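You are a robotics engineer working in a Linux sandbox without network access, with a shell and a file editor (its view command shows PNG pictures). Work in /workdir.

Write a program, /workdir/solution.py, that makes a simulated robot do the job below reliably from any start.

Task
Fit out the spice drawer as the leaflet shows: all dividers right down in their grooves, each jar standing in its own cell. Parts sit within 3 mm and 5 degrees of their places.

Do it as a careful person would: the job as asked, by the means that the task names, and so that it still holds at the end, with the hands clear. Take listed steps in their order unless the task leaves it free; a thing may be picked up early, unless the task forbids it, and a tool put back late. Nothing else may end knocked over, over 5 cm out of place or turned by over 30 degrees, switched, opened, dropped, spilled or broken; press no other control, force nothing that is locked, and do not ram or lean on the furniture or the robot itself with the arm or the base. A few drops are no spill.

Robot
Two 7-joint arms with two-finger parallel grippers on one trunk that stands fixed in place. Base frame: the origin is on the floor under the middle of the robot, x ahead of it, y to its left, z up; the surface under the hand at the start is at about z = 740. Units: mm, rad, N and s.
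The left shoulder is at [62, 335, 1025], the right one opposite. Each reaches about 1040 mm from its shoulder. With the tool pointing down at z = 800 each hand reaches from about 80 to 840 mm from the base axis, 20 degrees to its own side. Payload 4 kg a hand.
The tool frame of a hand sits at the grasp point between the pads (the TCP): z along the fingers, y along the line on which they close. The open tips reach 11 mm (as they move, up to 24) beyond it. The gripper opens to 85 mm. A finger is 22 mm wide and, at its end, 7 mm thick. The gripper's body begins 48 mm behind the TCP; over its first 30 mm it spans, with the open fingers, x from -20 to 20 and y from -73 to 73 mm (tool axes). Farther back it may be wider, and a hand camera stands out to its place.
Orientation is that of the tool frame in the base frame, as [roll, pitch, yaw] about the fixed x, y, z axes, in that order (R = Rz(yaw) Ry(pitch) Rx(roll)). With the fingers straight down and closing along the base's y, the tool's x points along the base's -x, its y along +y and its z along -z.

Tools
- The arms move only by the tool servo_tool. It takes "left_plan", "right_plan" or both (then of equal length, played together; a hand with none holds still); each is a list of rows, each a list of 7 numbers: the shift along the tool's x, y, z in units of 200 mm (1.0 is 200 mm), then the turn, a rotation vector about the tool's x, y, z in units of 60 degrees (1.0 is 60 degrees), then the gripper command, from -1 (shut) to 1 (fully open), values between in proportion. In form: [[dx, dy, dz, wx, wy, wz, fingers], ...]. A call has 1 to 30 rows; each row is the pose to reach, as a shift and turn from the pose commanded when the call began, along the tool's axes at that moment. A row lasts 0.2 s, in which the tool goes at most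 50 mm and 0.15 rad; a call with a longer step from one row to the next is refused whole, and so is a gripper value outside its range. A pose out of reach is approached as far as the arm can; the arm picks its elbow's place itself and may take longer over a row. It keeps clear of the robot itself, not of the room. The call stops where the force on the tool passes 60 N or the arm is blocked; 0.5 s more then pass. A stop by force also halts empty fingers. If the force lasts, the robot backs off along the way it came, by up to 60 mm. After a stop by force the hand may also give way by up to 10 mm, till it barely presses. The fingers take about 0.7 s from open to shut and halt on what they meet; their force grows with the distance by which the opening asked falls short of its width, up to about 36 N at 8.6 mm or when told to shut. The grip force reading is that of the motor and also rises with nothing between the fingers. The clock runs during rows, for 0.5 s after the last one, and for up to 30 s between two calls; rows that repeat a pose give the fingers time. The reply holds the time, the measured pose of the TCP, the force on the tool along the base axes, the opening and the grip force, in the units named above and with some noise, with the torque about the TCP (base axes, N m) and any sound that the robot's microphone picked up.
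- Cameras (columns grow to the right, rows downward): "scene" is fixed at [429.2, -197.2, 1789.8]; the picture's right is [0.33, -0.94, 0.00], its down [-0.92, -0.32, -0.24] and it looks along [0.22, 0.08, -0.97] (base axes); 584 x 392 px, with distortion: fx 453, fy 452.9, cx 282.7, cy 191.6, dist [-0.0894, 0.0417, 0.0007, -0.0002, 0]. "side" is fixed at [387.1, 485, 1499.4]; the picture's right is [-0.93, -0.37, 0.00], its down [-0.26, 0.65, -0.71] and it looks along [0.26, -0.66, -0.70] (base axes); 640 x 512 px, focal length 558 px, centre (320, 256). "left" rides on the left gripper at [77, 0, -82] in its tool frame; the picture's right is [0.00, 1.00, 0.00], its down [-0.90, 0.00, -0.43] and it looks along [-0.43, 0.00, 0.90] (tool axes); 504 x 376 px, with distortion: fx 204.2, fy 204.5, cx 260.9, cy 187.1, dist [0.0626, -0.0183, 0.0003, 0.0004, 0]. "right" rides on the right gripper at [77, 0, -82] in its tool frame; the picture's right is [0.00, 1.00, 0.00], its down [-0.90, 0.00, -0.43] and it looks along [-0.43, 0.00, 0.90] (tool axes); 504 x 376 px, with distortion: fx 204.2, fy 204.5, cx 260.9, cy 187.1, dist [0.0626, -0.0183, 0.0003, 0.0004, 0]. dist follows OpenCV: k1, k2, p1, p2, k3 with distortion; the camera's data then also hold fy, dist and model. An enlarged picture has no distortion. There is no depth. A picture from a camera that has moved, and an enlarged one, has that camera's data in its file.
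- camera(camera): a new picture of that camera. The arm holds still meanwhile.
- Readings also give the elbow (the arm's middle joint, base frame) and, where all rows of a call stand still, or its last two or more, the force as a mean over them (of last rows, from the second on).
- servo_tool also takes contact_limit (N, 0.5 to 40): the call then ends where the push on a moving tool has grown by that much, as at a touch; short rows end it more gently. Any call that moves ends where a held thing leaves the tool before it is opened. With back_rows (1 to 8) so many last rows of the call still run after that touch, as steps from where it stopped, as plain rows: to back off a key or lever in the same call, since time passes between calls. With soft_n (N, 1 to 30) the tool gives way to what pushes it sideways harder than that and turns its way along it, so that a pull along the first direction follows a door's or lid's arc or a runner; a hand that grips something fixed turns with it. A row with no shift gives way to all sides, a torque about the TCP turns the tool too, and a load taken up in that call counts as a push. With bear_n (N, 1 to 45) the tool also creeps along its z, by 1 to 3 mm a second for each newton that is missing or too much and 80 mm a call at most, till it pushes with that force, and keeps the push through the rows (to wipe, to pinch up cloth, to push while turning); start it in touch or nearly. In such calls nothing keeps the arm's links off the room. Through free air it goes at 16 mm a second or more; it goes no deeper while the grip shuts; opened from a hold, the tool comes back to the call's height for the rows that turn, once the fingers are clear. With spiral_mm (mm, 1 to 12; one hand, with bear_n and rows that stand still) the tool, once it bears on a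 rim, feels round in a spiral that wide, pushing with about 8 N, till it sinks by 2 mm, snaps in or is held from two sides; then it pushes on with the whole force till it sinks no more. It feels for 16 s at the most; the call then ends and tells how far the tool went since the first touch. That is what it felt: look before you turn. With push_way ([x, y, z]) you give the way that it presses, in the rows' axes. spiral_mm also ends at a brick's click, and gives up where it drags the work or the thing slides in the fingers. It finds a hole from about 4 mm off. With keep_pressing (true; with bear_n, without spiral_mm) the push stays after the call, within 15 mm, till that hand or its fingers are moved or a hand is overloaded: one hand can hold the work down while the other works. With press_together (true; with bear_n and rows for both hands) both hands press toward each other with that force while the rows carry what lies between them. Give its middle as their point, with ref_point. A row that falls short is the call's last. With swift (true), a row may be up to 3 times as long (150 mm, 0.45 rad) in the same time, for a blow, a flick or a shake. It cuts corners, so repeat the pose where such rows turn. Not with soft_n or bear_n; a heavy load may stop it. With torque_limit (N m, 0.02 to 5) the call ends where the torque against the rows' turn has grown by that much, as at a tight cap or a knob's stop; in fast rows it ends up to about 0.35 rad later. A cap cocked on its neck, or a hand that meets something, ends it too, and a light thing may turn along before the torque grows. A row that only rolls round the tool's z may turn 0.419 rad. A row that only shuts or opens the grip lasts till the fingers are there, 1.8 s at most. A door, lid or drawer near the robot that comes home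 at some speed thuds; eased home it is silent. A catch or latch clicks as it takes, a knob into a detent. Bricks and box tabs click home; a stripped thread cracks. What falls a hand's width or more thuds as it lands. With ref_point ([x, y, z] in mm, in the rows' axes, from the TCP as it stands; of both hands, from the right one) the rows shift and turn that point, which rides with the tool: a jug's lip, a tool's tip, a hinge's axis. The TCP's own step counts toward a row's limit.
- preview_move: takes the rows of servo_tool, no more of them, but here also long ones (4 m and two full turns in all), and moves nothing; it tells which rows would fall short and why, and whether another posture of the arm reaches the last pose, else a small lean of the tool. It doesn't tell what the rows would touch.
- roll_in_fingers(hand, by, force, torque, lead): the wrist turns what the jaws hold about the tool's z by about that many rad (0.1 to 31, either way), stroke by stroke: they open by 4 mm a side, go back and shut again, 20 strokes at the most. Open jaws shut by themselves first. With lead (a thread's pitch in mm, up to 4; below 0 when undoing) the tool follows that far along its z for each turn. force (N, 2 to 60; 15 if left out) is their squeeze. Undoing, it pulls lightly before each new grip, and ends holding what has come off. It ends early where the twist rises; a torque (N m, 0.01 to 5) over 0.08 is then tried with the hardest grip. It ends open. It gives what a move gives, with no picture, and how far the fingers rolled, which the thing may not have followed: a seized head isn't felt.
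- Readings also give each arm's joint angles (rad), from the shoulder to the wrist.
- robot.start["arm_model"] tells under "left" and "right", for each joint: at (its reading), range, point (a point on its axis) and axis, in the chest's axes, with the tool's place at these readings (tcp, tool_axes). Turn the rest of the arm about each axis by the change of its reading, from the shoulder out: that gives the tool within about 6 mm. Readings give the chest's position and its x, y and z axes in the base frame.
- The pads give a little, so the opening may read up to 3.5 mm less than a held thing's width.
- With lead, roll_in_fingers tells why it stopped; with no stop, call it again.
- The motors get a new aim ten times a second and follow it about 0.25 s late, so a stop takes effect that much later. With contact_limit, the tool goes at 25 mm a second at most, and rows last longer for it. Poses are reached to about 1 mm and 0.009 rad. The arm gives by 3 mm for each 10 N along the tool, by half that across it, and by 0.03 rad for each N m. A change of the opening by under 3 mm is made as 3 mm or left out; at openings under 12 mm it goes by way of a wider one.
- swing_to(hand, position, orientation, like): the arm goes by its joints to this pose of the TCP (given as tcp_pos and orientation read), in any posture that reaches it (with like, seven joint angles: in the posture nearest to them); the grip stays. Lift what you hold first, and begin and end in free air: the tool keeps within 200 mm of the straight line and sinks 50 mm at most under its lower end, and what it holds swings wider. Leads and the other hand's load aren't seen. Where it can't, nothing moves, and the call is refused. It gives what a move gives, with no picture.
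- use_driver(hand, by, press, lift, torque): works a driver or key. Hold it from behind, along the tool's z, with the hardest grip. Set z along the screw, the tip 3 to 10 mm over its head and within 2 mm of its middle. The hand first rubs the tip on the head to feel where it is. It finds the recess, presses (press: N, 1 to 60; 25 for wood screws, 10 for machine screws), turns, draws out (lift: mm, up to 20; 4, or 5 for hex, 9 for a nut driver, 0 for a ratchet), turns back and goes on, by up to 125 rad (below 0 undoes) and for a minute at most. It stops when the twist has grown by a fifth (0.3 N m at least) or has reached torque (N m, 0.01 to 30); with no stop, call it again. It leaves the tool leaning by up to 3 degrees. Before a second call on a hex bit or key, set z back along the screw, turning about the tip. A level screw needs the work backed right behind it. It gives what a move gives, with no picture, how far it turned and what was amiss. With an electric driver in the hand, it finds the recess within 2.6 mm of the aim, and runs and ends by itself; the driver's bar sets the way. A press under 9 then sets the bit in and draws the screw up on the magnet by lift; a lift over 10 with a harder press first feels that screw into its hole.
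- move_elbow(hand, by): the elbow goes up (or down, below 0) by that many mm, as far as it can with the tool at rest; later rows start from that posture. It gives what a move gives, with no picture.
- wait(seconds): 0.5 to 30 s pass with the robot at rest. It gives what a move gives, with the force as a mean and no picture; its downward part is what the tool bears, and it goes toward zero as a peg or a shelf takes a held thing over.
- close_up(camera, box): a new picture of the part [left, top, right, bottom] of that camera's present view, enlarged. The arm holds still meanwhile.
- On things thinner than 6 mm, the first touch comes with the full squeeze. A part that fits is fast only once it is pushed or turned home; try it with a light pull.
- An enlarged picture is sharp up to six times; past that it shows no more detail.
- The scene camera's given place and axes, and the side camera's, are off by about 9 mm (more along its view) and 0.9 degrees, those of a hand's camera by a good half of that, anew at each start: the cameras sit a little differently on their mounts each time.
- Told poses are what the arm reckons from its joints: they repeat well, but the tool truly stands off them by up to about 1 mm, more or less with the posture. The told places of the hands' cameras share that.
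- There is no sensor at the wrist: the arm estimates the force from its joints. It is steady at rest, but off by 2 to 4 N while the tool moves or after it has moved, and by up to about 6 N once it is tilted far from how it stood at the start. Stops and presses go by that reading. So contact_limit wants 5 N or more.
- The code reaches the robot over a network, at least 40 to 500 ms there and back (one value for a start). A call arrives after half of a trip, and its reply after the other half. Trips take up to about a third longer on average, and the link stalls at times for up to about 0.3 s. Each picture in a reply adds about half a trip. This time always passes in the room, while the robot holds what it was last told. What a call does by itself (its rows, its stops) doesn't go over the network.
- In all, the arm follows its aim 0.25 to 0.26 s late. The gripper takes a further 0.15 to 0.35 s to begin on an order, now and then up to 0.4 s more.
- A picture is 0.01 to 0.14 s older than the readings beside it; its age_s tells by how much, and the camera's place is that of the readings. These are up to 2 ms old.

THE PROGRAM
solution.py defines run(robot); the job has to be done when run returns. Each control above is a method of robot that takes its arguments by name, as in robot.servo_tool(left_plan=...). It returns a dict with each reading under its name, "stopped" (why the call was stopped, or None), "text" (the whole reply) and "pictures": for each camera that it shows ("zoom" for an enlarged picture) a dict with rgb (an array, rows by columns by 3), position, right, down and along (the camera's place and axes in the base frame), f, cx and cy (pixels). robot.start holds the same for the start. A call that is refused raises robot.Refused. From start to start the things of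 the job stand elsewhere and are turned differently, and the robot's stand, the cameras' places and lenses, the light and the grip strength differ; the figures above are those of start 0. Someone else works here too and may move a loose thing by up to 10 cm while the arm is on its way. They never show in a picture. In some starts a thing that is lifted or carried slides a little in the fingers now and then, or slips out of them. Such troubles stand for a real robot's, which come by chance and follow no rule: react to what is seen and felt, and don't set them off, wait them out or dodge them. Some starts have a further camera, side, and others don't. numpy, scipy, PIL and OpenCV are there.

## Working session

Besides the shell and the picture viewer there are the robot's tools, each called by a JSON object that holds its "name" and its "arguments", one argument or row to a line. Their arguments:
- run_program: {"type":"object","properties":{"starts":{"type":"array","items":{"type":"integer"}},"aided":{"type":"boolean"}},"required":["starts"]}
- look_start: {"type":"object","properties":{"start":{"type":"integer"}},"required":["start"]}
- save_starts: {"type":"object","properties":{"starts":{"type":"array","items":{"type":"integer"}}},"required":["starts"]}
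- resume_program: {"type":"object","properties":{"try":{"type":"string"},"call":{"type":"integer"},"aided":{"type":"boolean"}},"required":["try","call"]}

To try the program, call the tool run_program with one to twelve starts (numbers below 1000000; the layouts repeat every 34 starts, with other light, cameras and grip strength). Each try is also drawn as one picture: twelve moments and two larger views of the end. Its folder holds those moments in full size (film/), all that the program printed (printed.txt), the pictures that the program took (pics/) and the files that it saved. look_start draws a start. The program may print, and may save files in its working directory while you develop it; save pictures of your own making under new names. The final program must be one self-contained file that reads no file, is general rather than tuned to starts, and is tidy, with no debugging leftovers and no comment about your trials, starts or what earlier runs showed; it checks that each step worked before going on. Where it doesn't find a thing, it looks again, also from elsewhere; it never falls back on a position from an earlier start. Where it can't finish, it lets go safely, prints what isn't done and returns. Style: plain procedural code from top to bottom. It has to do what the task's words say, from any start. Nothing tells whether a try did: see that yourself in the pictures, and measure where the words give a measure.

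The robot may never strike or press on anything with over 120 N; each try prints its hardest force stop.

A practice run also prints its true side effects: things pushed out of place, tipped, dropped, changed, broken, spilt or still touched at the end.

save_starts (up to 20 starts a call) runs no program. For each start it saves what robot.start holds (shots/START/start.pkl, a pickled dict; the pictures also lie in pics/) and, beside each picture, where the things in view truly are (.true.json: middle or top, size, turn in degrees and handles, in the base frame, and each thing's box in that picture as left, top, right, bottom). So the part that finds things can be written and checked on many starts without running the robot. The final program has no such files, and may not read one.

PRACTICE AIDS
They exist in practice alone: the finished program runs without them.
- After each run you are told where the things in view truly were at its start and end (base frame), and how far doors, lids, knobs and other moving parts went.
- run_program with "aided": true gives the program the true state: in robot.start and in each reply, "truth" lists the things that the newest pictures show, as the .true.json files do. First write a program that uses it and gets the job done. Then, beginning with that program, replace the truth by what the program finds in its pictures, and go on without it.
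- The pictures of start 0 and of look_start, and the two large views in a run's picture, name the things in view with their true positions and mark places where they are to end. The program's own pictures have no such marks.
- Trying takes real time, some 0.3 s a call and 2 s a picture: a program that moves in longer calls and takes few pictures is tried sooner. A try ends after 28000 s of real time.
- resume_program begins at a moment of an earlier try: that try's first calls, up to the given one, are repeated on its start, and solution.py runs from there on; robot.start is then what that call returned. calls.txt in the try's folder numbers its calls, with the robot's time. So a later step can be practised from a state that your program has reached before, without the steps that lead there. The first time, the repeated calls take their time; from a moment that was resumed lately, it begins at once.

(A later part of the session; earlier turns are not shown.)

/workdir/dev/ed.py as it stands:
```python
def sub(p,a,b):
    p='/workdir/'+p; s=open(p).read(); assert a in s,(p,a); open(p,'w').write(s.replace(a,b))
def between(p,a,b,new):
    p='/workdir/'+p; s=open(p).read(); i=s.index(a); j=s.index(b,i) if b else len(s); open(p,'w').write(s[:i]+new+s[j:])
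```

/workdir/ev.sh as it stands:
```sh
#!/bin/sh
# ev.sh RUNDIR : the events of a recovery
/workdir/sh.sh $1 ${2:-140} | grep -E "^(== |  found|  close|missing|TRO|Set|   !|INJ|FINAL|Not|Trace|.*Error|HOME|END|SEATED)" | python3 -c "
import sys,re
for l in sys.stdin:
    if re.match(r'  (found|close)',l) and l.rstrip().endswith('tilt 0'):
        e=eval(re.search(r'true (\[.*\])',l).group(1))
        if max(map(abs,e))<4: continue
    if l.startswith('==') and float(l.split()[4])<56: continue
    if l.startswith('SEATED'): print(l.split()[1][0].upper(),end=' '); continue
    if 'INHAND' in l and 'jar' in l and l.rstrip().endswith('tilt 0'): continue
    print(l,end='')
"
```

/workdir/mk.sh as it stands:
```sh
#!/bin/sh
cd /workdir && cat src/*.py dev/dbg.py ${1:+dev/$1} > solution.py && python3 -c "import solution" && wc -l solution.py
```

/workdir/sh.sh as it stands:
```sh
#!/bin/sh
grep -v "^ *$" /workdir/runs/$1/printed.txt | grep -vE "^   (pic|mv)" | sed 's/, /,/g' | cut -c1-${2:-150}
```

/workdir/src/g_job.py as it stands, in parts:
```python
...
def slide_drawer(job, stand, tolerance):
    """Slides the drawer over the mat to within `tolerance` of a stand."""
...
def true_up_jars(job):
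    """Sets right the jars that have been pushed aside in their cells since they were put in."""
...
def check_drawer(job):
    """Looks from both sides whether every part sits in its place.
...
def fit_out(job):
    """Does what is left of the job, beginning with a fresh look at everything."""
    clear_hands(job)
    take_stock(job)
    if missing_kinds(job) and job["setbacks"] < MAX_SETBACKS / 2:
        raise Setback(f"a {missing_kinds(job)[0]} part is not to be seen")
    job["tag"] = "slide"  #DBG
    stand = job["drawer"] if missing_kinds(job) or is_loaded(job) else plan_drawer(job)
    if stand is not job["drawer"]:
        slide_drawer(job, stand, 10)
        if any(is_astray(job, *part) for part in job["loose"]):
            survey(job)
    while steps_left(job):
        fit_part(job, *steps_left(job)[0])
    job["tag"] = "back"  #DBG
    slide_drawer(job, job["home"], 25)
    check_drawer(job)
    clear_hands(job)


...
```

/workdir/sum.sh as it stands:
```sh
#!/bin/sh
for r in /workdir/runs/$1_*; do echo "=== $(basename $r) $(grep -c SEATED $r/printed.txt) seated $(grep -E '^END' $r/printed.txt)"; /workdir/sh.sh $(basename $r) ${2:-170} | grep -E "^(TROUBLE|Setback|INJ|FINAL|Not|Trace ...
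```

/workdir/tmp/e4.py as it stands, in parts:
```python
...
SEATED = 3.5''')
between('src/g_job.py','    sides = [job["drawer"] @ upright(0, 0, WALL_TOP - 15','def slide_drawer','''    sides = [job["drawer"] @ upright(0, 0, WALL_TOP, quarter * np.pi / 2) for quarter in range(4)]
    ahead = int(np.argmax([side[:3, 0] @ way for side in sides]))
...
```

```bash
cd /workdir; python3 - <<'E'
import sys; sys.path.insert(0,'dev')
from ed import *
sub('src/g_job.py','''    job["tag"] = "back"  #DBG
    slide_drawer(job, job["home"], 25)
    check_drawer(job)''','''    job["tag"] = "true up"  #DBG
    true_up_jars(job)
    job["tag"] = "back"  #DBG
    slide_drawer(job, job["home"], 25)
    check_drawer(job)''')
E
echo "OFF_CENTRE = 0.8" > dev/low.py; ./mk.sh low.py; OMP_NUM_THREADS=1 python3 dev/t_must.py; cat dev/dbg.py | head -150
```

```text
1965 solution.py
  drawer 0.9 vs last [-0.2, -2.6, -12.2, -0.2, 0.1, 0.1] vs true 
  drawer 0.91 vs last [4.9, -2.2, -11.4, -0.6, 0.1, 0.1] vs true 
  drawer 0.93 vs last [-1.7, -6.2, -11.1, 0.0, 0.1, 0.1] vs true 
  drawer 0.87 vs last [-2.8, 0.8, -12.2, -0.0, -0.1, 0.1] vs true 
  drawer 0.88 vs last [1.2, -0.0, -13.1, -0.2, -0.2, 0.1] vs true 
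[1.05 1.   1.01]
chili rated 0.97 credit 1
    top [ 0.85 -0.08  5.49] side [ 1.18 -0.65  4.95] ((0.7, -0.7, 3.5), (2, 0.2, 6))
    top [ 0.98 -0.29  5.46] side [ 1.14 -0.53  4.82] ((0.7, -0.7, 3.5), (2, 0.2, 6))
    top [ 0.84 -0.24  5.41] side [ 1.02 -0.42  4.74] ((0.7, -0.7, 3.5), (2, 0.2, 6))
mustard rated 1.0 credit 1
    top [ 0.18 -0.71  5.55] side [ 0.42 -1.32  5.06] ((0, -4, 4.0), (0.55, -0.8, 6))
    top [ 0.17 -0.73  5.52] side [ 0.39 -1.74  5.01] ((0, -4, 4.0), (0.55, -0.8, 6))
    top [ 0.15 -0.65  5.47] side  ((0, -4, 4.0), (0.55, -0.8, 6))
parsley rated 1.0 credit 1
    top [-0.19 -0.64  5.05] side  ((-0.8, -1.3, 3.3), (-0.05, -0.4, 6))
    top [-0.14 -0.64  5.06] side [-0.23 -0.87  4.38] ((-0.8, -1.3, 3.3), (-0.05, -0.4, 6))
    top [-0.13 -0.6   5.05] side  ((-0.8, -1.3, 3.3), (-0.05, -0.4, 6))
pepper rated 0.93 credit 1
    top [ 0.21 -0.23  4.29] side  ((-0.02, -0.28, 2.5), (0.26, 0.06, 4.6))
    top [ 0.2  -0.16  4.65] side [ 0.16 -0.15  3.89] ((-0.02, -0.28, 2.5), (0.26, 0.06, 4.6))
    top [ 0.19 -0.16  4.55] side [ 0.13 -0.14  3.96] ((-0.02, -0.28, 2.5), (0.26, 0.06, 4.6))

import pickle
LOG, SEEN = [], {}
def dbg(*a):
    print(*[np.round(x, 2).tolist() if isinstance(x, (np.ndarray, float, np.floating)) else x for x in a])
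def six(p):
    return np.r_[p[:3, 3], np.degrees(turn_of(p))]
def dbg_move(job, hand, poses, options):
    r = job["now"]; p = told_pose(job, hand); e = inverse(poses[-1]) @ p
    extra = {k: v for k, v in r.items() if k not in job["robot"].start and "joints allow" not in k and "mean force" not in k and "stopped" not in k and k not in ("pictures", "truth")}
    dbg("   mv", hand[0], r["time"], np.round(p[:3, 3], 1), "hlc", np.round(np.degrees(angles_of(p))).astype(int), "err", np.round(p[:3, 3] - poses[-1][:3, 3], 1), np.round(turn_of(e) * 1000).astype(int), "F", r[hand + "_contact_force"], "w", r[hand + "_gripper_width"], "q", np.round(r[hand + "_joint angles"], 1), options.get("contact_limit", ""), (r["stopped"] or "")[:70], str(extra or "")[:200])
    if "truth" in r: job["truth"] = r["truth"]; dbg_track(job)
def dbg_pic(job, camera, picture, reply):
    if "truth" in reply: job["truth"] = reply["truth"]; dbg_track(job)
    LOG.append(dict(camera=camera, pic=picture, time=job["now"]["time"], tag=job.get("tag"), truth=reply.get("truth"), mount=job["mount"].get(camera), gains=job["gains"][camera], tool={h: told_pose(job, h) for h in HANDS}, width={h: width_of(job, h) for h in HANDS}, drawer=job.get("drawer"), fitted=list(job["fitted"]), loose=list(job["loose"]), held=job.get("held"), holder=job.get("holder")))
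    print("   pic", len(LOG) - 1, camera, job.get("tag"))
def dbg_final(ts):
    d = [t for t in ts if t["name"] == "spice drawer"]
    if not d: return print("FINAL no drawer")
    D = upright(*d[0]["centre"][:2], MAT_Z, np.radians(d[0]["yaw"])) @ frame((0, 20, 0))
    parts = [(t["name"].split()[0], np.array(t["centre"], float), t) for t in ts if t["name"].split()[0] in KINDS]
    def offs(D):
        return [min((apply(inverse(D), c) - middle_of(k, p) for p in places_of(k)), key=np.linalg.norm) for k, c, t in parts]
    def f(x):
        o = offs(D @ upright(x[0], x[1], 0, x[2] / 100))
        return [v[1] if k == "long" else v[0] for v, (k, c, t) in zip(o, parts) if k in LENGTH and np.linalg.norm(v) < 6] + list(x * (1, 1, 0.7))
    x = least_squares(f, np.zeros(3)).x
    o = offs(D @ upright(x[0], x[1], 0, x[2] / 100))
    worst = max(np.linalg.norm(v) for v in o)
    print("FINAL", "OK" if len(o) == 11 and worst < 3 and max(t["tilt"] for k, c, t in parts) < 4 else "BAD", len(o), " ".join(f"{k[0]}{np.linalg.norm(v):.1f}" + (f"({v[0]:.1f},{v[1]:.1f})" if k in JARS else "") + (f"/t{t['tilt']}" if t["tilt"] else "") for v, (k, c, t) in zip(o, parts)))
def dbg_dump(job):
    if job.get("truth"): dbg_final(job["robot"].camera(camera="scene")["truth"])
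    pickle.dump(LOG, open("log.pkl", "wb")); print("END", job["now"]["time"]); print(" " * 3000)
def dbg_start(job):
    if RESUMED:
        for t in job["robot"].camera(camera="scene").get("truth", []):
            if "board" in t["name"]: job["home"] = upright(*t["centre"][:2], MAT_Z); print("HOME", t["centre"])
        job["jaws"] = {h: OPEN if width_of(job, h) > 80 else width_of(job, h) for h in HANDS}
    job["truth"] = job["robot"].start.get("truth"); job["dice"] = np.random.default_rng(int(abs(job["now"]["left_tcp_pos"][0]) * 10) + SALT)
def dbg_trouble(job):
    print("TROUBLE", job["now"]["time"], job.get("tag")); pickle.dump(LOG, open("log.pkl", "wb"))
INJECT, SALT = {}, 0
def dbg_inject(job, hand, kind, above):
    key = "jar" if kind in JARS else kind
    n = job.setdefault("count", {}); step = (key, len(job["fitted"])); n[step] = n.get(step, 0) + 1
    if n[step] == 1 and job["dice"].random() < INJECT.get(key, 0):
        poses = [job["aim"][hand]]
        for target in way_to(job, hand, above, low_road(job, hand)):
            start = poses[-1]; distance, angle = gap_between(start, target)
            turn, count = turn_of(inverse(start) @ target), int(max(distance / 35, angle / 0.12)) + 1
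            for share in np.arange(1, count + 1) / count:
                poses.append(frame(share * (target[:3, 3] - start[:3, 3])) @ start @ frame(turn=share * turn))
        k = int(job["dice"].random() ** 1.5 * min(len(poses) - 1, 26)); poses = (poses[1:] + [poses[-1]] * 4)[:k + 4]; rows = []
        for i, pose in enumerate(poses):
            st = inverse(job["aim"][hand]) @ pose
            rows.append([float(v) for v in (*st[:3, 3] / 200, *turn_of(st) / (np.pi / 3), 2 * (job["jaws"][hand] if i < k else width_in(*job["held"]) + 5) / OPEN - 1)])
        job["now"] = job["robot"].servo_tool(**{hand + "_plan": rows}); job["aim"][hand] = told_pose(job, hand)
        set_jaws(job, hand, job["jaws"][hand])
        print("INJECTED", kind, k, "at", np.round(poses[k][:3, 3])); raise Setback("injected drop")
def true_near(job, kind, c):
    ts = [t for t in job.get("truth") or [] if t["name"].startswith(kind)]
    return min(ts, key=lambda t: np.linalg.norm(t["centre"] - c), default=None)
def true_err(job, kind, pose):
    t = true_near(job, kind, middle_of(kind, pose))
    if t is None: return ""
    return "true " + str(np.round((t["centre"] - middle_of(kind, pose)) @ pose[:3, :3], 1).tolist()) + f" tilt {t['tilt']}"
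def dbg_drawer(job, pose, share):
    if pose is None: return dbg("  drawer none")
    t = [t for t in job.get("truth") or [] if t["name"] == "spice drawer"]
    err = six(inverse(upright(*t[0]["centre"][:2], MAT_Z, np.radians(t[0]["yaw"])) @ frame((0, 20, 0))) @ pose) if t else ""
    dbg("  drawer", share, "vs last", np.round(six(inverse(job["drawer"]) @ pose), 1) if job["drawer"] is not None else "", "vs true", np.round(err, 1) if t else "")
def dbg_part(job, what, kind, pose, share):
    dbg(" ", what, kind, np.round(six(pose), 1), share, true_err(job, kind, pose))
def dbg_held(job, hand, kind, was, pose, kept, moved):
    dbg("  held", kind, "change", np.round(six(inverse(was) @ pose), 1), kept, moved, true_err(job, kind, pose))
def dbg_plan(job, plan):
    g = plan["grip"]
    dbg("==", plan["kind"], plan["hand"], "cost", plan["cost"], "tips", np.round(apply(g, (0, 0, tip_depth(width_in(plan["kind"], g))))), "hlc", np.round(np.degrees(angles_of(plan["part"] @ g))), *(["MEET", *[np.round(np.r_[(plan["meeting"] @ x)[:3, 3], np.degrees(angles_of(plan["meeting"] @ x))]) for x in (g, plan["second"])]] if "meeting" in plan else []))
def dbg_seated(job, kind, place):
    dbg("SEATED", kind, job["now"]["time"], true_err(job, kind, job["drawer"] @ place))
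def dbg_track(job):
    held = job.get("held")
    for t in job["truth"]:
        c = np.array(t["centre"], float)
        if held and t["name"].startswith(held[0]):
            want = told_pose(job, job["holder"]) @ held[1] @ frame((0, 0, -height_of(held[0]) / 2))
            if np.linalg.norm(want[:3, 3] - c) < 30:
                d = apply(inverse(want), c); tilt = np.degrees(np.arccos(min(1, want[2, 2])))
                if np.linalg.norm(d) > 3.5 or abs(t["tilt"] - tilt) > 2: dbg("   !INHAND", t["name"], np.round(d, 1), "tilt", t["tilt"])
                SEEN.setdefault(t["name"], []).append(c)
                continue
        old = SEEN.setdefault(t["name"], [])
        if not any(np.linalg.norm(o - c) < 3.5 for o in old):
            if old and (("divider" not in t["name"]) or len(old) >= (3 if "long" in t["name"] else 4)): dbg("   !CHANGED", t["name"], t["centre"], "yaw", t["yaw"], "tilt", t["tilt"], t["foot_top_z"], "from", min(old, key=lambda o: np.linalg.norm(o - c)))
            old.append(c)
real_run = run
def run(robot):
    pictures = robot.start.setdefault("pictures", {})
    for hand in HANDS:
        if hand not in pictures:
            pictures[hand] = robot.camera(camera=hand)["pictures"][hand]
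            RESUMED.append(1)
    real_run(robot)
RESUMED = []
```

{"name": "run_program", "arguments": {
  "starts": [115,117,62,112],
  "aided": true
}}

```text
start 115: the program ran to its end; ended at 785 s after 409 calls; force stops 0; side effects: none; picture: runs/043_start115/film.png
truly, at the start (base frame, mm): spice drawer middle [703.0, -123.0, 800.0], turned -9.0 degrees; long divider middle [708.0, 78.0, 782.0], turned 1.0 degrees; long divider middle [707.0, 121.0, 782.0], turned 1.0 degrees; long divider middle [706.0, 164.0, 782.0], turned 1.0 degrees; short divider middle [715.0, -322.0, 782.0], turned 1.0 degrees; short divider middle [716.0, -365.0, 782.0], turned 1.0 degrees; short divider middle [717.0, -408.0, 782.0], turned 1.0 degrees; short divider middle [717.0, -451.0, 782.0], turned 1.0 degrees; chili jar middle [812.0, 212.0, 799.0], turned -1.0 degrees; mustard jar middle [743.0, 231.0, 799.0], turned -97.0 degrees; parsley jar middle [660.0, 223.0, 799.0], turned -68.0 degrees; pepper jar middle [591.0, 228.0, 799.0], turned -73.0 degrees
truly, at the end (base frame, mm): spice drawer middle [689.0, -121.0, 800.0], turned -8.0 degrees; long divider middle [692.0, -100.0, 794.0], turned -8.0 degrees; long divider middle [700.0, -47.0, 794.0], turned -8.0 degrees; long divider middle [684.0, -154.0, 794.0], turned -8.0 degrees; short divider middle [665.0, -96.0, 794.0], turned 82.0 degrees; short divider middle [612.0, -88.0, 794.0], turned 82.0 degrees; short divider middle [718.0, -104.0, 794.0], turned 82.0 degrees; short divider middle [771.0, -112.0, 794.0], turned 82.0 degrees; chili jar middle [596.0, -6.0, 811.0], turned -9.0 degrees; mustard jar middle [650.0, -13.0, 811.0], turned -110.0 degrees; parsley jar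 middle [703.0, -21.0, 811.0], turned -87.0 degrees; pepper jar middle [756.0, -29.0, 811.0], turned -88.0 degrees

start 117: the program ran to its end; ended at 761 s after 433 calls; force stops 0; side effects: none; picture: runs/043_start117/film.png
truly, at the start (base frame, mm): spice drawer middle [700.0, -106.0, 800.0], turned -89.0 degrees; long divider middle [692.0, 93.0, 782.0], turned 1.0 degrees; long divider middle [692.0, 136.0, 782.0], turned 1.0 degrees; long divider middle [691.0, 179.0, 782.0], turned 1.0 degrees; short divider middle [697.0, -307.0, 782.0], turned 1.0 degrees; short divider middle [698.0, -350.0, 782.0], turned 1.0 degrees; short divider middle [698.0, -393.0, 782.0], turned 1.0 degrees; short divider middle [699.0, -436.0, 782.0], turned 1.0 degrees; chili jar middle [800.0, 233.0, 799.0], turned 3.0 degrees; mustard jar middle [728.0, 246.0, 799.0], turned -97.0 degrees; parsley jar middle [652.0, 245.0, 799.0], turned -85.0 degrees; pepper jar middle [559.0, 252.0, 799.0], turned -140.0 degrees; spice drawer kit board middle [695.0, -107.0, 754.0], turned -89.0 degrees
truly, at the end (base frame, mm): spice drawer middle [695.0, -106.0, 800.0], turned -89.0 degrees; long divider middle [769.0, -105.0, 794.0], turned 91.0 degrees; long divider middle [715.0, -105.0, 794.0], turned -89.0 degrees; long divider middle [661.0, -106.0, 794.0], turned -89.0 degrees; short divider middle [715.0, -132.0, 794.0], turned 1.0 degrees; short divider middle [714.0, -25.0, 794.0], turned 1.0 degrees; short divider middle [715.0, -78.0, 794.0], turned 1.0 degrees; short divider middle [716.0, -186.0, 794.0], turned 1.0 degrees; chili jar middle [794.0, 5.0, 811.0], turned -55.0 degrees; mustard jar middle [795.0, -50.0, 811.0], turned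 -115.0 degrees; parsley jar middle [796.0, -104.0, 811.0], turned -129.0 degrees; pepper jar middle [797.0, -158.0, 811.0], turned -172.0 degrees

start 62: the program ran to its end; ended at 909 s after 466 calls; force stops 0; side effects: none; picture: runs/043_start62/film.png
truly, at the start (base frame, mm): spice drawer middle [626.0, -23.0, 800.0], turned 88.0 degrees; long divider middle [691.0, 169.0, 782.0], turned -2.0 degrees; long divider middle [693.0, 212.0, 782.0], turned -2.0 degrees; long divider middle [695.0, 255.0, 782.0], turned -2.0 degrees; short divider middle [675.0, -230.0, 782.0], turned -2.0 degrees; short divider middle [673.0, -273.0, 782.0], turned -2.0 degrees; short divider middle [671.0, -316.0, 782.0], turned -2.0 degrees; short divider middle [669.0, -359.0, 782.0], turned -2.0 degrees; chili jar middle [812.0, 316.0, 799.0], turned -112.0 degrees; mustard jar middle [736.0, 320.0, 799.0], turned -100.0 degrees; parsley jar middle [660.0, 323.0, 799.0], turned -88.0 degrees; pepper jar middle [564.0, 329.0, 799.0], turned 123.0 degrees
truly, at the end (base frame, mm): spice drawer middle [626.0, -23.0, 800.0], turned 88.0 degrees; long divider middle [607.0, -22.0, 794.0], turned -92.0 degrees; long divider middle [553.0, -21.0, 794.0], turned -92.0 degrees; long divider middle [661.0, -24.0, 794.0], turned -92.0 degrees; short divider middle [609.0, 59.0, 794.0], turned -2.0 degrees; short divider middle [607.0, 4.0, 794.0], turned -2.0 degrees; short divider middle [606.0, -50.0, 794.0], turned -2.0 degrees; short divider middle [604.0, -103.0, 794.0], turned -2.0 degrees; chili jar middle [522.0, -128.0, 811.0], turned -173.0 degrees; mustard jar middle [524.0, -75.0, 811.0], turned -118.0 degrees; parsley jar middle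 [526.0, -19.0, 811.0], turned -152.0 degrees; pepper jar middle [528.0, 34.0, 811.0], turned 62.0 degrees

start 112: the program ran to its end; ended at 2196 s after 716 calls; force stops 0; side effects: spice pepper on the floor; picture: runs/043_start112/film.png
truly, at the start (base frame, mm): spice drawer middle [629.0, -61.0, 800.0], turned 175.0 degrees; long divider middle [637.0, 162.0, 782.0], turned 3.0 degrees; long divider middle [635.0, 205.0, 782.0], turned 3.0 degrees; long divider middle [632.0, 248.0, 782.0], turned 3.0 degrees; short divider middle [661.0, -237.0, 782.0], turned 3.0 degrees; short divider middle [663.0, -280.0, 782.0], turned 3.0 degrees; short divider middle [666.0, -323.0, 782.0], turned 3.0 degrees; short divider middle [668.0, -366.0, 782.0], turned 3.0 degrees; chili jar middle [731.0, 322.0, 799.0], turned -80.0 degrees; mustard jar middle [667.0, 316.0, 799.0], turned -95.0 degrees; parsley jar middle [591.0, 312.0, 799.0], turned -83.0 degrees; pepper jar middle [507.0, 288.0, 799.0], turned -4.0 degrees; spice drawer kit board middle [649.0, -38.0, 754.0], turned -87.0 degrees
truly, at the end (base frame, mm): spice drawer middle [629.0, -61.0, 800.0], turned 175.0 degrees; long divider middle [628.0, -81.0, 794.0], turned -5.0 degrees; long divider middle [623.0, -134.0, 794.0], turned -5.0 degrees; long divider middle [632.0, -27.0, 794.0], turned -5.0 degrees; short divider middle [547.0, -73.0, 794.0], turned 85.0 degrees; short divider middle [601.0, -78.0, 794.0], turned 85.0 degrees; short divider middle [708.0, -87.0, 794.0], turned 85.0 degrees; short divider middle [655.0, -83.0, 794.0], turned 85.0 degrees; chili jar middle [728.0, -170.0, 811.0], turned -114.0 degrees; mustard jar middle [674.0, -166.0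, 811.0], turned -115.0 degrees; parsley jar middle [622.0, -162.0, 811.0], turned -106.0 degrees; pepper jar middle [-209.0, 1468.0, 22.0], turned 92.0 degrees
```

```bash
cd /workdir; ./sum.sh 043; for s in 115 117 62; do echo "--- $s"; ./sh.sh 043_start$s | sed -n '/TRUEUP/,$p' | grep -E "TRUEUP|misfit (chili|must|pars|pepp)|==|!"| head -40; done; ./ev.sh 043_start112
```

```text
=== 043_start112 10 seated END 2196.1
Setback: the left hand did not get through its move (stopped in row 7 (left hand): the held thing left the tool; the commanded pose is now the measured one).
TROUBLE 717.6 held pepper
Setback: a pepper part is not to be seen.
TROUBLE 819.8 survey
Setback: a pepper part is not to be seen.
TROUBLE 1101.6 survey
Setback: no pepper part can be taken to its place.
TROUBLE 1502.2 slide
Setback: no pepper part can be taken to its place.
TROUBLE 1768.0 slide
Setback: no pepper part can be taken to its place.
TROUBLE 2180.9 slide
Not done: pepper jar
FINAL BAD 11 l0.5 l0.5 l0.3 s0.7 s0.5 s0.9 s0.5 c0.9(0.2,-0.8) m0.4(0.4,-0.1) p1.5(-1.5,0.4) p1965.7(914.4,-1550.9)/t90
=== 043_start115 11 seated END 784.3
FINAL OK 11 l0.7 l1.0 l0.0 s0.8 s1.4 s0.4 s0.8 c0.8(0.2,-0.7) m0.7(0.7,-0.1) p0.7(0.3,-0.7) p1.2(-0.1,-1.2)
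=== 043_start117 11 seated END 760.9
FINAL OK 11 l0.6 l0.3 l0.3 s0.6 s0.8 s0.6 s0.5 c0.9(-0.9,-0.1) m0.1(0.1,-0.0) p0.1(0.1,0.0) p0.1(0.1,0.1)
=== 043_start62 11 seated END 908.8
FINAL OK 11 l0.5 l0.5 l0.5 s0.8 s0.9 s0.6 s0.4 c0.4(-0.4,0.0) m1.4(-1.4,-0.1) p0.7(0.6,-0.2) p0.5(-0.3,-0.3)
--- 115
TRUEUP chili [1.22,3.08]
== chili left cost 48.07 tips [2.0,1.0,-19.0] hlc [22.0,15.0,-0.0]
  misfit chili [0.68,1.36,-0.11,0.02,-0.01,0.01] 0.85 true [-0.5,-0.5,-0.9] tilt 0
  misfit chili [-0.37,-0.54,-0.2,-0.02,0.01,0.01] 0.74 true [-0.1,-0.9,-0.4] tilt 0
TRUEUP pepper [-0.91,0.89]
== pepper left cost 56.58 tips [4.0,0.0,-19.0] hlc [-8.0,25.0,-0.0]
  misfit pepper [-1.37,-0.11,1.46,-0.0,0.02,0.0] 0.76 true [-0.3,0.1,-1.9] tilt 0
  misfit pepper [-0.12,-0.65,1.3,-0.0,0.01,0.0] 0.77 true [-0.5,0.1,-1.8] tilt 0
  misfit mustard [-0.02,-0.18,-1.25,0.13,-0.01,0.0] 0.85 true [0.0,-0.5,1.2] tilt 0
  misfit parsley [0.08,-0.24,-0.14,-0.06,0.03,-0.0] 0.96 true [-0.5,-0.5,0.1] tilt 0
  misfit chili [-0.15,-0.04,-1.8,-0.12,0.17,-0.0] 0.84 true [-0.2,-1.5,1.7] tilt 0
  misfit pepper [0.27,0.31,-2.05,-0.02,0.03,0.0] 0.85 true [-1.1,-1.2,2.0] tilt 0
--- 117
TRUEUP mustard [-1.08,0.18]
== mustard right cost 55.29 tips [-3.0,2.0,-19.0] hlc [61.0,20.0,-0.0]
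  misfit mustard [-1.22,0.17,-0.63,-0.08,-0.08,0.0] 0.86 true [-0.4,-0.5,-0.3] tilt 0
TRUEUP chili [-2.15,0.15]
== chili left cost 56.38 tips [4.0,2.0,-19.0] hlc [-59.0,25.0,-0.0]
  misfit chili [-1.15,-0.2,0.2,0.05,0.08,-0.0] 0.87 true [-0.8,-0.3,-0.2] tilt 0
TRUEUP pepper [0.89,-0.08]
== pepper right cost 50.44 tips [-2.0,1.0,-19.0] hlc [61.0,15.0,-0.0]
  misfit pepper [1.79,0.11,-1.4,0.02,-0.14,0.01] 0.73 true [-0.9,-2.0,0.3] tilt 0
  misfit pepper [0.14,1.66,-1.35,0.01,-0.15,0.0] 0.71 true [-1.3,-1.6,0.4] tilt 0
  misfit pepper [0.79,0.95,-1.3,0.01,-0.13,0.0] 0.72 true [-1.1,-1.8,0.2] tilt 0
   !CHANGED spice drawer [695.0,-106.0,800.0] yaw -89.0 tilt 0 [754.0,846.0] from [700.0,-106.0,800.0]
   !CHANGED long divider [769.0,-105.0,794.0] yaw 91.0 tilt 0 [766.0,822.0] from [728.0,-106.0,794.0]
   !CHANGED long divider [715.0,-105.0,794.0] yaw -89.0 tilt 0 [766.0,822.0] from [728.0,-106.0,794.0]
   !CHANGED long divider [661.0,-106.0,794.0] yaw -89.0 tilt 0 [766.0,822.0] from [674.0,-107.0,794.0]
   !CHANGED short divider [715.0,-132.0,794.0] yaw 1.0 tilt 0 [766.0,822.0] from [674.0,-134.0,794.0]
   !CHANGED short divider [714.0,-25.0,794.0] yaw 1.0 tilt 0 [766.0,822.0] from [673.0,-26.0,794.0]
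   !CHANGED short divider [715.0,-78.0,794.0] yaw 1.0 tilt 0 [766.0,822.0] from [674.0,-80.0,794.0]
   !CHANGED short divider [716.0,-186.0,794.0] yaw 1.0 tilt 0 [766.0,822.0] from [675.0,-188.0,794.0]
   !CHANGED chili jar [794.0,5.0,811.0] yaw -55.0 tilt 0 [766.0,856.0] from [753.0,4.0,811.0]
   !CHANGED mustard jar [795.0,-50.0,811.0] yaw -115.0 tilt 0 [766.0,856.0] from [755.0,-51.0,811.0]
   !CHANGED parsley jar [796.0,-104.0,811.0] yaw -129.0 tilt 0 [766.0,856.0] from [755.0,-106.0,811.0]
   !CHANGED pepper jar [797.0,-158.0,811.0] yaw -172.0 tilt 0 [766.0,856.0] from [757.0,-159.0,811.0]
  misfit mustard [-0.92,-0.06,-0.17,0.13,0.19,-0.0] 0.99 true [1.4,-0.0,0.9] tilt 0
  misfit parsley [-0.31,0.22,-0.35,-0.02,0.13,-0.0] 0.87 true [0.8,0.0,1.1] tilt 0
  misfit chili [-2.36,0.13,-0.83,-0.02,0.1,-0.0] 0.93 true [1.8,-0.3,1.5] tilt 0
  misfit pepper [-0.01,0.7,-0.32,-0.25,0.1,-0.01] 0.71 true [0.5,-0.1,1.0] tilt 0
--- 62
TRUEUP mustard [1.14,-0.83]
== mustard right cost 48.4 tips [1.0,-1.0,-19.0] hlc [58.0,10.0,-0.0]
  misfit mustard [1.98,-0.36,0.43,-0.04,0.07,0.01] 0.87 true [1.4,1.7,-0.8] tilt 0
  misfit mustard [0.03,-0.18,0.48,-0.04,0.09,0.01] 0.84 true [1.3,1.4,-0.7] tilt 0
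TRUEUP parsley [0.6,-0.54]
== parsley right cost 49.44 tips [1.0,-1.0,-19.0] hlc [58.0,10.0,-0.0]
  misfit parsley [1.0,-0.38,-0.6,0.01,0.12,0.01] 0.84 true [2.5,1.3,0.2] tilt 0
TRUEUP pepper [0.23,-0.84]
== pepper left cost 49.47 tips [-3.0,-3.0,-19.0] hlc [-47.0,25.0,-0.0]
  misfit pepper [-0.01,-0.43,0.33,0.05,-0.14,-0.0] 0.83 true [-0.4,0.2,-0.5] tilt 0
  misfit mustard [-0.9,-0.67,0.22,0.11,-0.09,-0.0] 0.9 true [-0.4,0.4,0.1] tilt 0
  misfit parsley [0.6,-0.54,0.48,0.19,-0.08,-0.0] 0.88 true [0.2,-0.1,-0.2] tilt 0
  misfit chili [0.42,-0.46,-0.17,0.18,-0.0,-0.01] 0.89 true [-0.7,0.6,0.4] tilt 0
  misfit pepper [0.39,-0.86,0.18,0.16,0.01,-0.0] 0.85 true [-0.5,-0.2,0.1] tilt 0
missing []
L L L S    !INHAND short divider [0.9,-0.1,-5.4] tilt 4
   !INHAND short divider [0.9,-0.1,-5.4] tilt 4
   !INHAND short divider [0.9,-0.1,-5.4] tilt 4
S S S M P C    !CHANGED pepper jar [542.0,331.0,786.0] yaw -102.0 tilt 76 [749.0,822.0] from [507.0,288.0,799.0]
Setback: the left hand did not get through its move (stopped in row 7 (left hand): the held thing left the tool; the commanded pose is now t
TROUBLE 717.6 held pepper
   !CHANGED pepper jar [396.0,278.0,741.0] yaw -179.0 tilt 109 [698.0,785.0] from [507.0,288.0,799.0]
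   !CHANGED pepper jar [-88.0,525.0,22.0] yaw -83.0 tilt 90 [-6.0,51.0] from [396.0,278.0,741.0]
   !CHANGED pepper jar [-142.0,945.0,22.0] yaw -83.0 tilt 90 [-9.0,53.0] from [-88.0,525.0,22.0]
   !CHANGED pepper jar [-209.0,1468.0,22.0] yaw 92.0 tilt 90 [-6.0,50.0] from [-142.0,945.0,22.0]
missing ['pepper']
Setback: a pepper part is not to be seen.
TROUBLE 819.8 survey
missing ['pepper']
Setback: a pepper part is not to be seen.
TROUBLE 1101.6 survey
missing ['pepper']
Setback: no pepper part can be taken to its place.
TROUBLE 1502.2 slide
missing ['pepper']
Setback: no pepper part can be taken to its place.
TROUBLE 1768.0 slide
missing ['pepper']
Setback: no pepper part can be taken to its place.
TROUBLE 2180.9 slide
Not done: pepper jar
FINAL BAD 11 l0.5 l0.5 l0.3 s0.7 s0.5 s0.9 s0.5 c0.9(0.2,-0.8) m0.4(0.4,-0.1) p1.5(-1.5,0.4) p1965.7(914.4,-1550.9)/t90
END 2196.1
```

View /workdir/runs/043_start112/film.png

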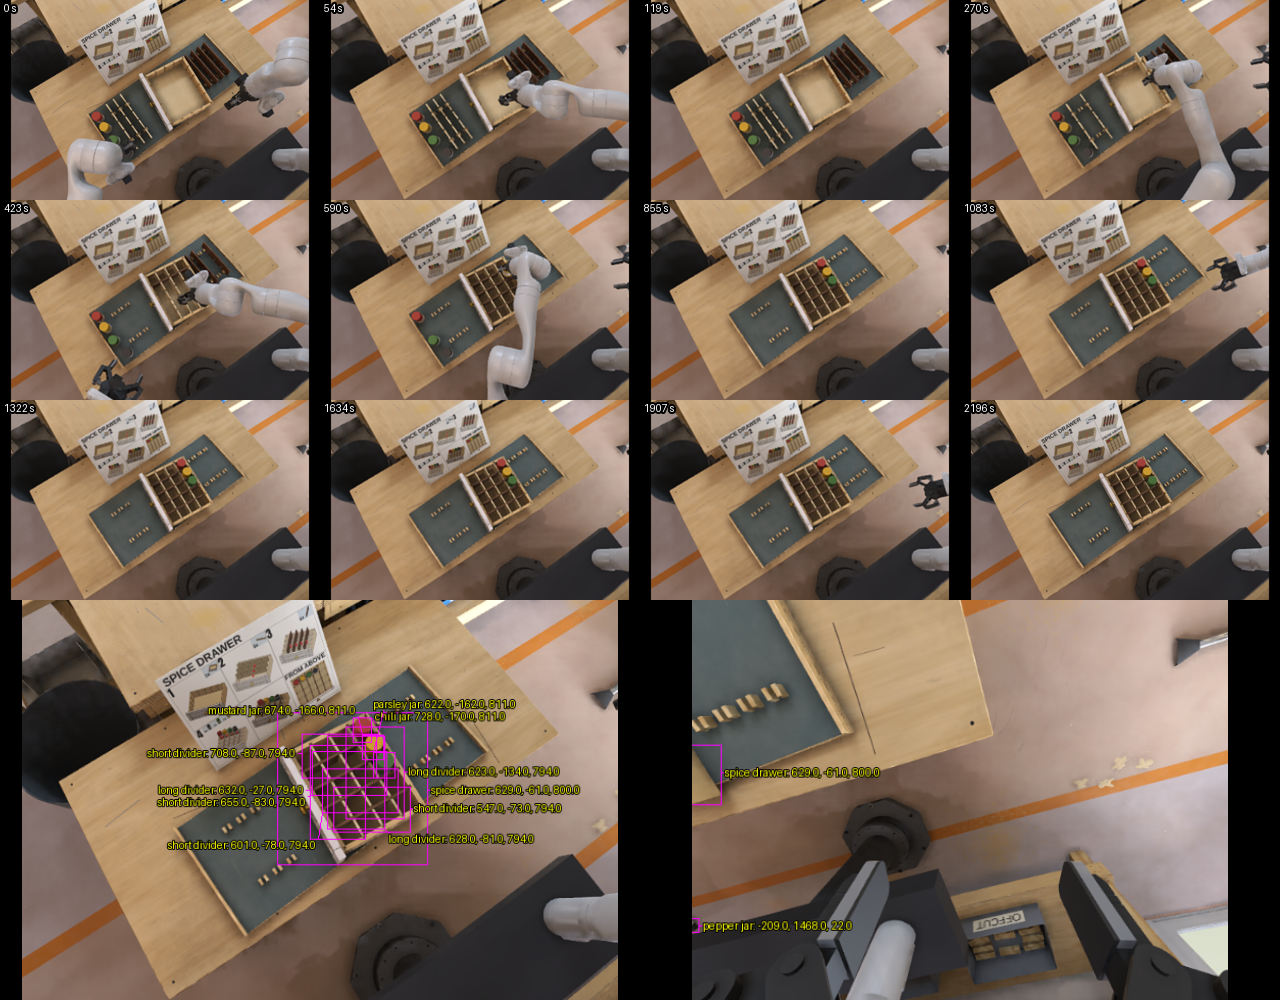

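```bash
cd /workdir; grep -v "^ *$" runs/043_start112/printed.txt | sed 's/, /,/g' | awk '/== pepper/{f=1} f{print; n++} n>32{exit}' | cut -c1-230; ls runs/043_start112/pics | wc -l; grep -n "" runs/043_start112/calls.txt | sed -n 385,420p | cut -c1-160
```

```text
== pepper left cost 19.94 tips [6.0,0.0,-31.0] hlc [2.0,20.0,-0.0]
   mv l 703.2 [505.8,289.5,944.4] hlc [1,20,0] err [1.0,1.3,2.2] [-6,0,6] F [-0.5,0.1,-1.5] w 85.3 q [0.0,0.2,-0.1,2.0,0.1,0.5,-0.3]   
   pic 133 left pick pepper
  close pepper [507.8,287.7,844.0,-0.1,-0.3,1.7] 0.86 true [-1.1,0.4,-0.0] tilt 0
   mv l 705.3 [506.0,289.3,944.3] hlc [1,20,0] err [1.2,1.1,2.1] [-1,-8,7] F [-0.7,0.3,-1.1] w 55.2 q [0.0,0.2,-0.1,2.0,0.1,0.6,-0.3]   
   mv l 708.0 [506.8,288.3,889.8] hlc [1,20,0] err [0.8,0.5,1.1] [0,-9,7] F [-1.1,1.2,1.2] w 55.2 q [0.1,0.3,-0.1,2.1,0.2,0.4,-0.3] 15  
   pic 134 left pick pepper
  close pepper [507.5,287.5,843.8,-0.2,-0.2,1.7] 0.9 true [-0.6,0.6,0.2] tilt 0
   mv l 711.2 [506.0,288.4,835.3] hlc [1,20,0] err [0.4,0.9,1.9] [0,-5,7] F [-1.5,0.9,0.0] w 55.2 q [0.1,0.5,0.0,2.2,0.2,0.2,-0.4] 10  
   mv l 713.0 [505.8,288.2,835.7] hlc [1,20,0] err [0.2,0.7,2.3] [0,-7,7] F [-1.3,0.6,0.0] w 43.7 q [0.1,0.5,0.0,2.2,0.2,0.2,-0.4]   
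   mv l 714.2 [506.3,287.7,860.3] hlc [1,20,0] err [0.7,0.2,1.9] [0,-7,7] F [0.2,0.8,-1.7] w 43.7 q [0.1,0.4,-0.0,2.1,0.2,0.3,-0.4]   
   mv l 717.6 [632.6,243.3,876.8] hlc [2,20,0] err [66.6,400.4,-89.3] [123,-2,-355] F [-0.7,0.9,0.7] w 36.8 q [0.1,0.6,-0.1,1.7,0.2,0.5,-0.4]  stopped in row 7 (left hand): the held thing left the tool; the comman 
   !CHANGED pepper jar [542.0,331.0,786.0] yaw -102.0 tilt 76 [749.0,822.0] from [507.0,288.0,799.0]
Setback: the left hand did not get through its move (stopped in row 7 (left hand): the held thing left the tool; the commanded pose is now the measured one).
TROUBLE 717.6 held pepper
   mv l 718.5 [632.6,243.1,876.9] hlc [2,20,0] err [0.0,-0.2,-0.4] [-1,2,0] F [-1.1,0.6,0.6] w 36.8 q [0.1,0.6,-0.1,1.7,0.2,0.5,-0.4]   
   !CHANGED pepper jar [396.0,278.0,741.0] yaw -179.0 tilt 109 [698.0,785.0] from [507.0,288.0,799.0]
   mv l 720.1 [632.6,243.1,876.9] hlc [2,20,0] err [0.0,-0.2,-0.4] [-1,2,0] F [-1.1,0.5,0.7] w 46.0 q [0.1,0.6,-0.1,1.7,0.2,0.5,-0.4]   {'heard': 'thud,thud'}
   !CHANGED pepper jar [-88.0,525.0,22.0] yaw -83.0 tilt 90 [-6.0,51.0] from [396.0,278.0,741.0]
   mv l 721.5 [632.9,243.6,932.4] hlc [2,20,0] err [0.3,0.0,0.1] [-1,2,0] F [-1.2,1.3,-0.4] w 46.0 q [0.1,0.5,-0.1,1.6,0.2,0.7,-0.4]   
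   !CHANGED pepper jar [-142.0,945.0,22.0] yaw -83.0 tilt 90 [-9.0,53.0] from [-88.0,525.0,22.0]
   mv l 726.3 [400.4,620.1,1050.8] hlc [17,6,0] err [0.4,0.1,0.8] [-2,-2,2] F [-1.3,1.0,0.1] w 84.8 q [-0.7,0.3,0.1,1.5,-0.1,1.3,0.5]   
   !CHANGED pepper jar [-209.0,1468.0,22.0] yaw 92.0 tilt 90 [-6.0,50.0] from [-142.0,945.0,22.0]
   mv r 729.7 [399.1,-618.7,1053.1] hlc [-17,6,0] err [-0.9,1.3,3.1] [-8,1,2] F [1.0,1.5,-2.1] w 85.3 q [-0.3,0.3,0.6,1.5,-0.2,1.3,0.6]   
   pic 135 scene find
  drawer 0.95 vs last [15.3,5.1,-27.2,0.4,-0.6,0.6] vs true [14.4,5.6,-27.1,0.4,-0.6,0.8]
   mv r 735.8 [550.4,-84.3,958.9] hlc [0,23,0] err [-0.0,0.4,-1.9] [-7,-4,-5] F [-0.4,-1.2,-0.4] w 85.3 q [0.7,0.4,0.2,1.7,0.2,0.7,-0.7]   
   pic 136 right calib
  drawer 0.96 vs last [-13.7,-3.3,2.5,0.2,-0.0,-0.5] vs true [-0.2,1.6,-0.0,0.2,-0.0,0.3]
   mv r 741.6 [399.6,-619.2,1052.6] hlc [-17,6,0] err [-0.4,0.8,2.6] [-6,7,-3] F [0.4,0.7,-0.5] w 85.3 q [-0.3,0.3,0.6,1.6,-0.2,1.3,0.6]   
   mv l 745.6 [505.7,295.2,944.7] hlc [-36,40,0] err [-0.4,-0.3,-0.1] [-1,-2,4] F [-1.1,2.7,0.4] w 84.8 q [-0.7,0.3,-0.6,2.2,-1.1,0.4,1.9]   
   pic 137 left survey
   mv l 751.8 [569.1,69.4,944.9] hlc [67,40,0] err [-0.3,0.1,0.1] [2,1,0] F [-0.2,0.4,-0.5] w 84.8 q [1.1,0.9,0.6,1.1,-2.9,-1.4,1.3]   
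542
385:385 800.4 s servo_tool
386:386 803.2 s servo_tool
387:387 803.4 s camera
388:388 803.6 s close_up
389:389 808.3 s servo_tool
390:390 810.8 s servo_tool
391:391 810.9 s camera
392:392 816.2 s servo_tool
393:393 816.3 s camera
394:394 819.8 s servo_tool
395:395 819.9 s camera
396:396 855.1 s servo_tool
397:397 855.2 s camera
398:398 861.9 s servo_tool
399:399 862.0 s camera
400:400 867.3 s servo_tool
401:401 867.4 s camera
402:402 872.7 s servo_tool
403:403 872.8 s camera
404:404 876.3 s servo_tool
405:405 876.4 s camera
406:406 881.4 s servo_tool
407:407 886.0 s servo_tool
408:408 886.1 s camera
409:409 891.2 s servo_tool
410:410 891.3 s camera
411:411 893.0 s servo_tool
412:412 901.3 s swing_to
413:413 904.7 s servo_tool
414:414 904.8 s camera
415:415 908.5 s servo_tool
416:416 914.6 s servo_tool
417:417 914.7 s camera
418:418 914.9 s close_up
419:419 919.1 s servo_tool
420:420 922.2 s servo_tool
```

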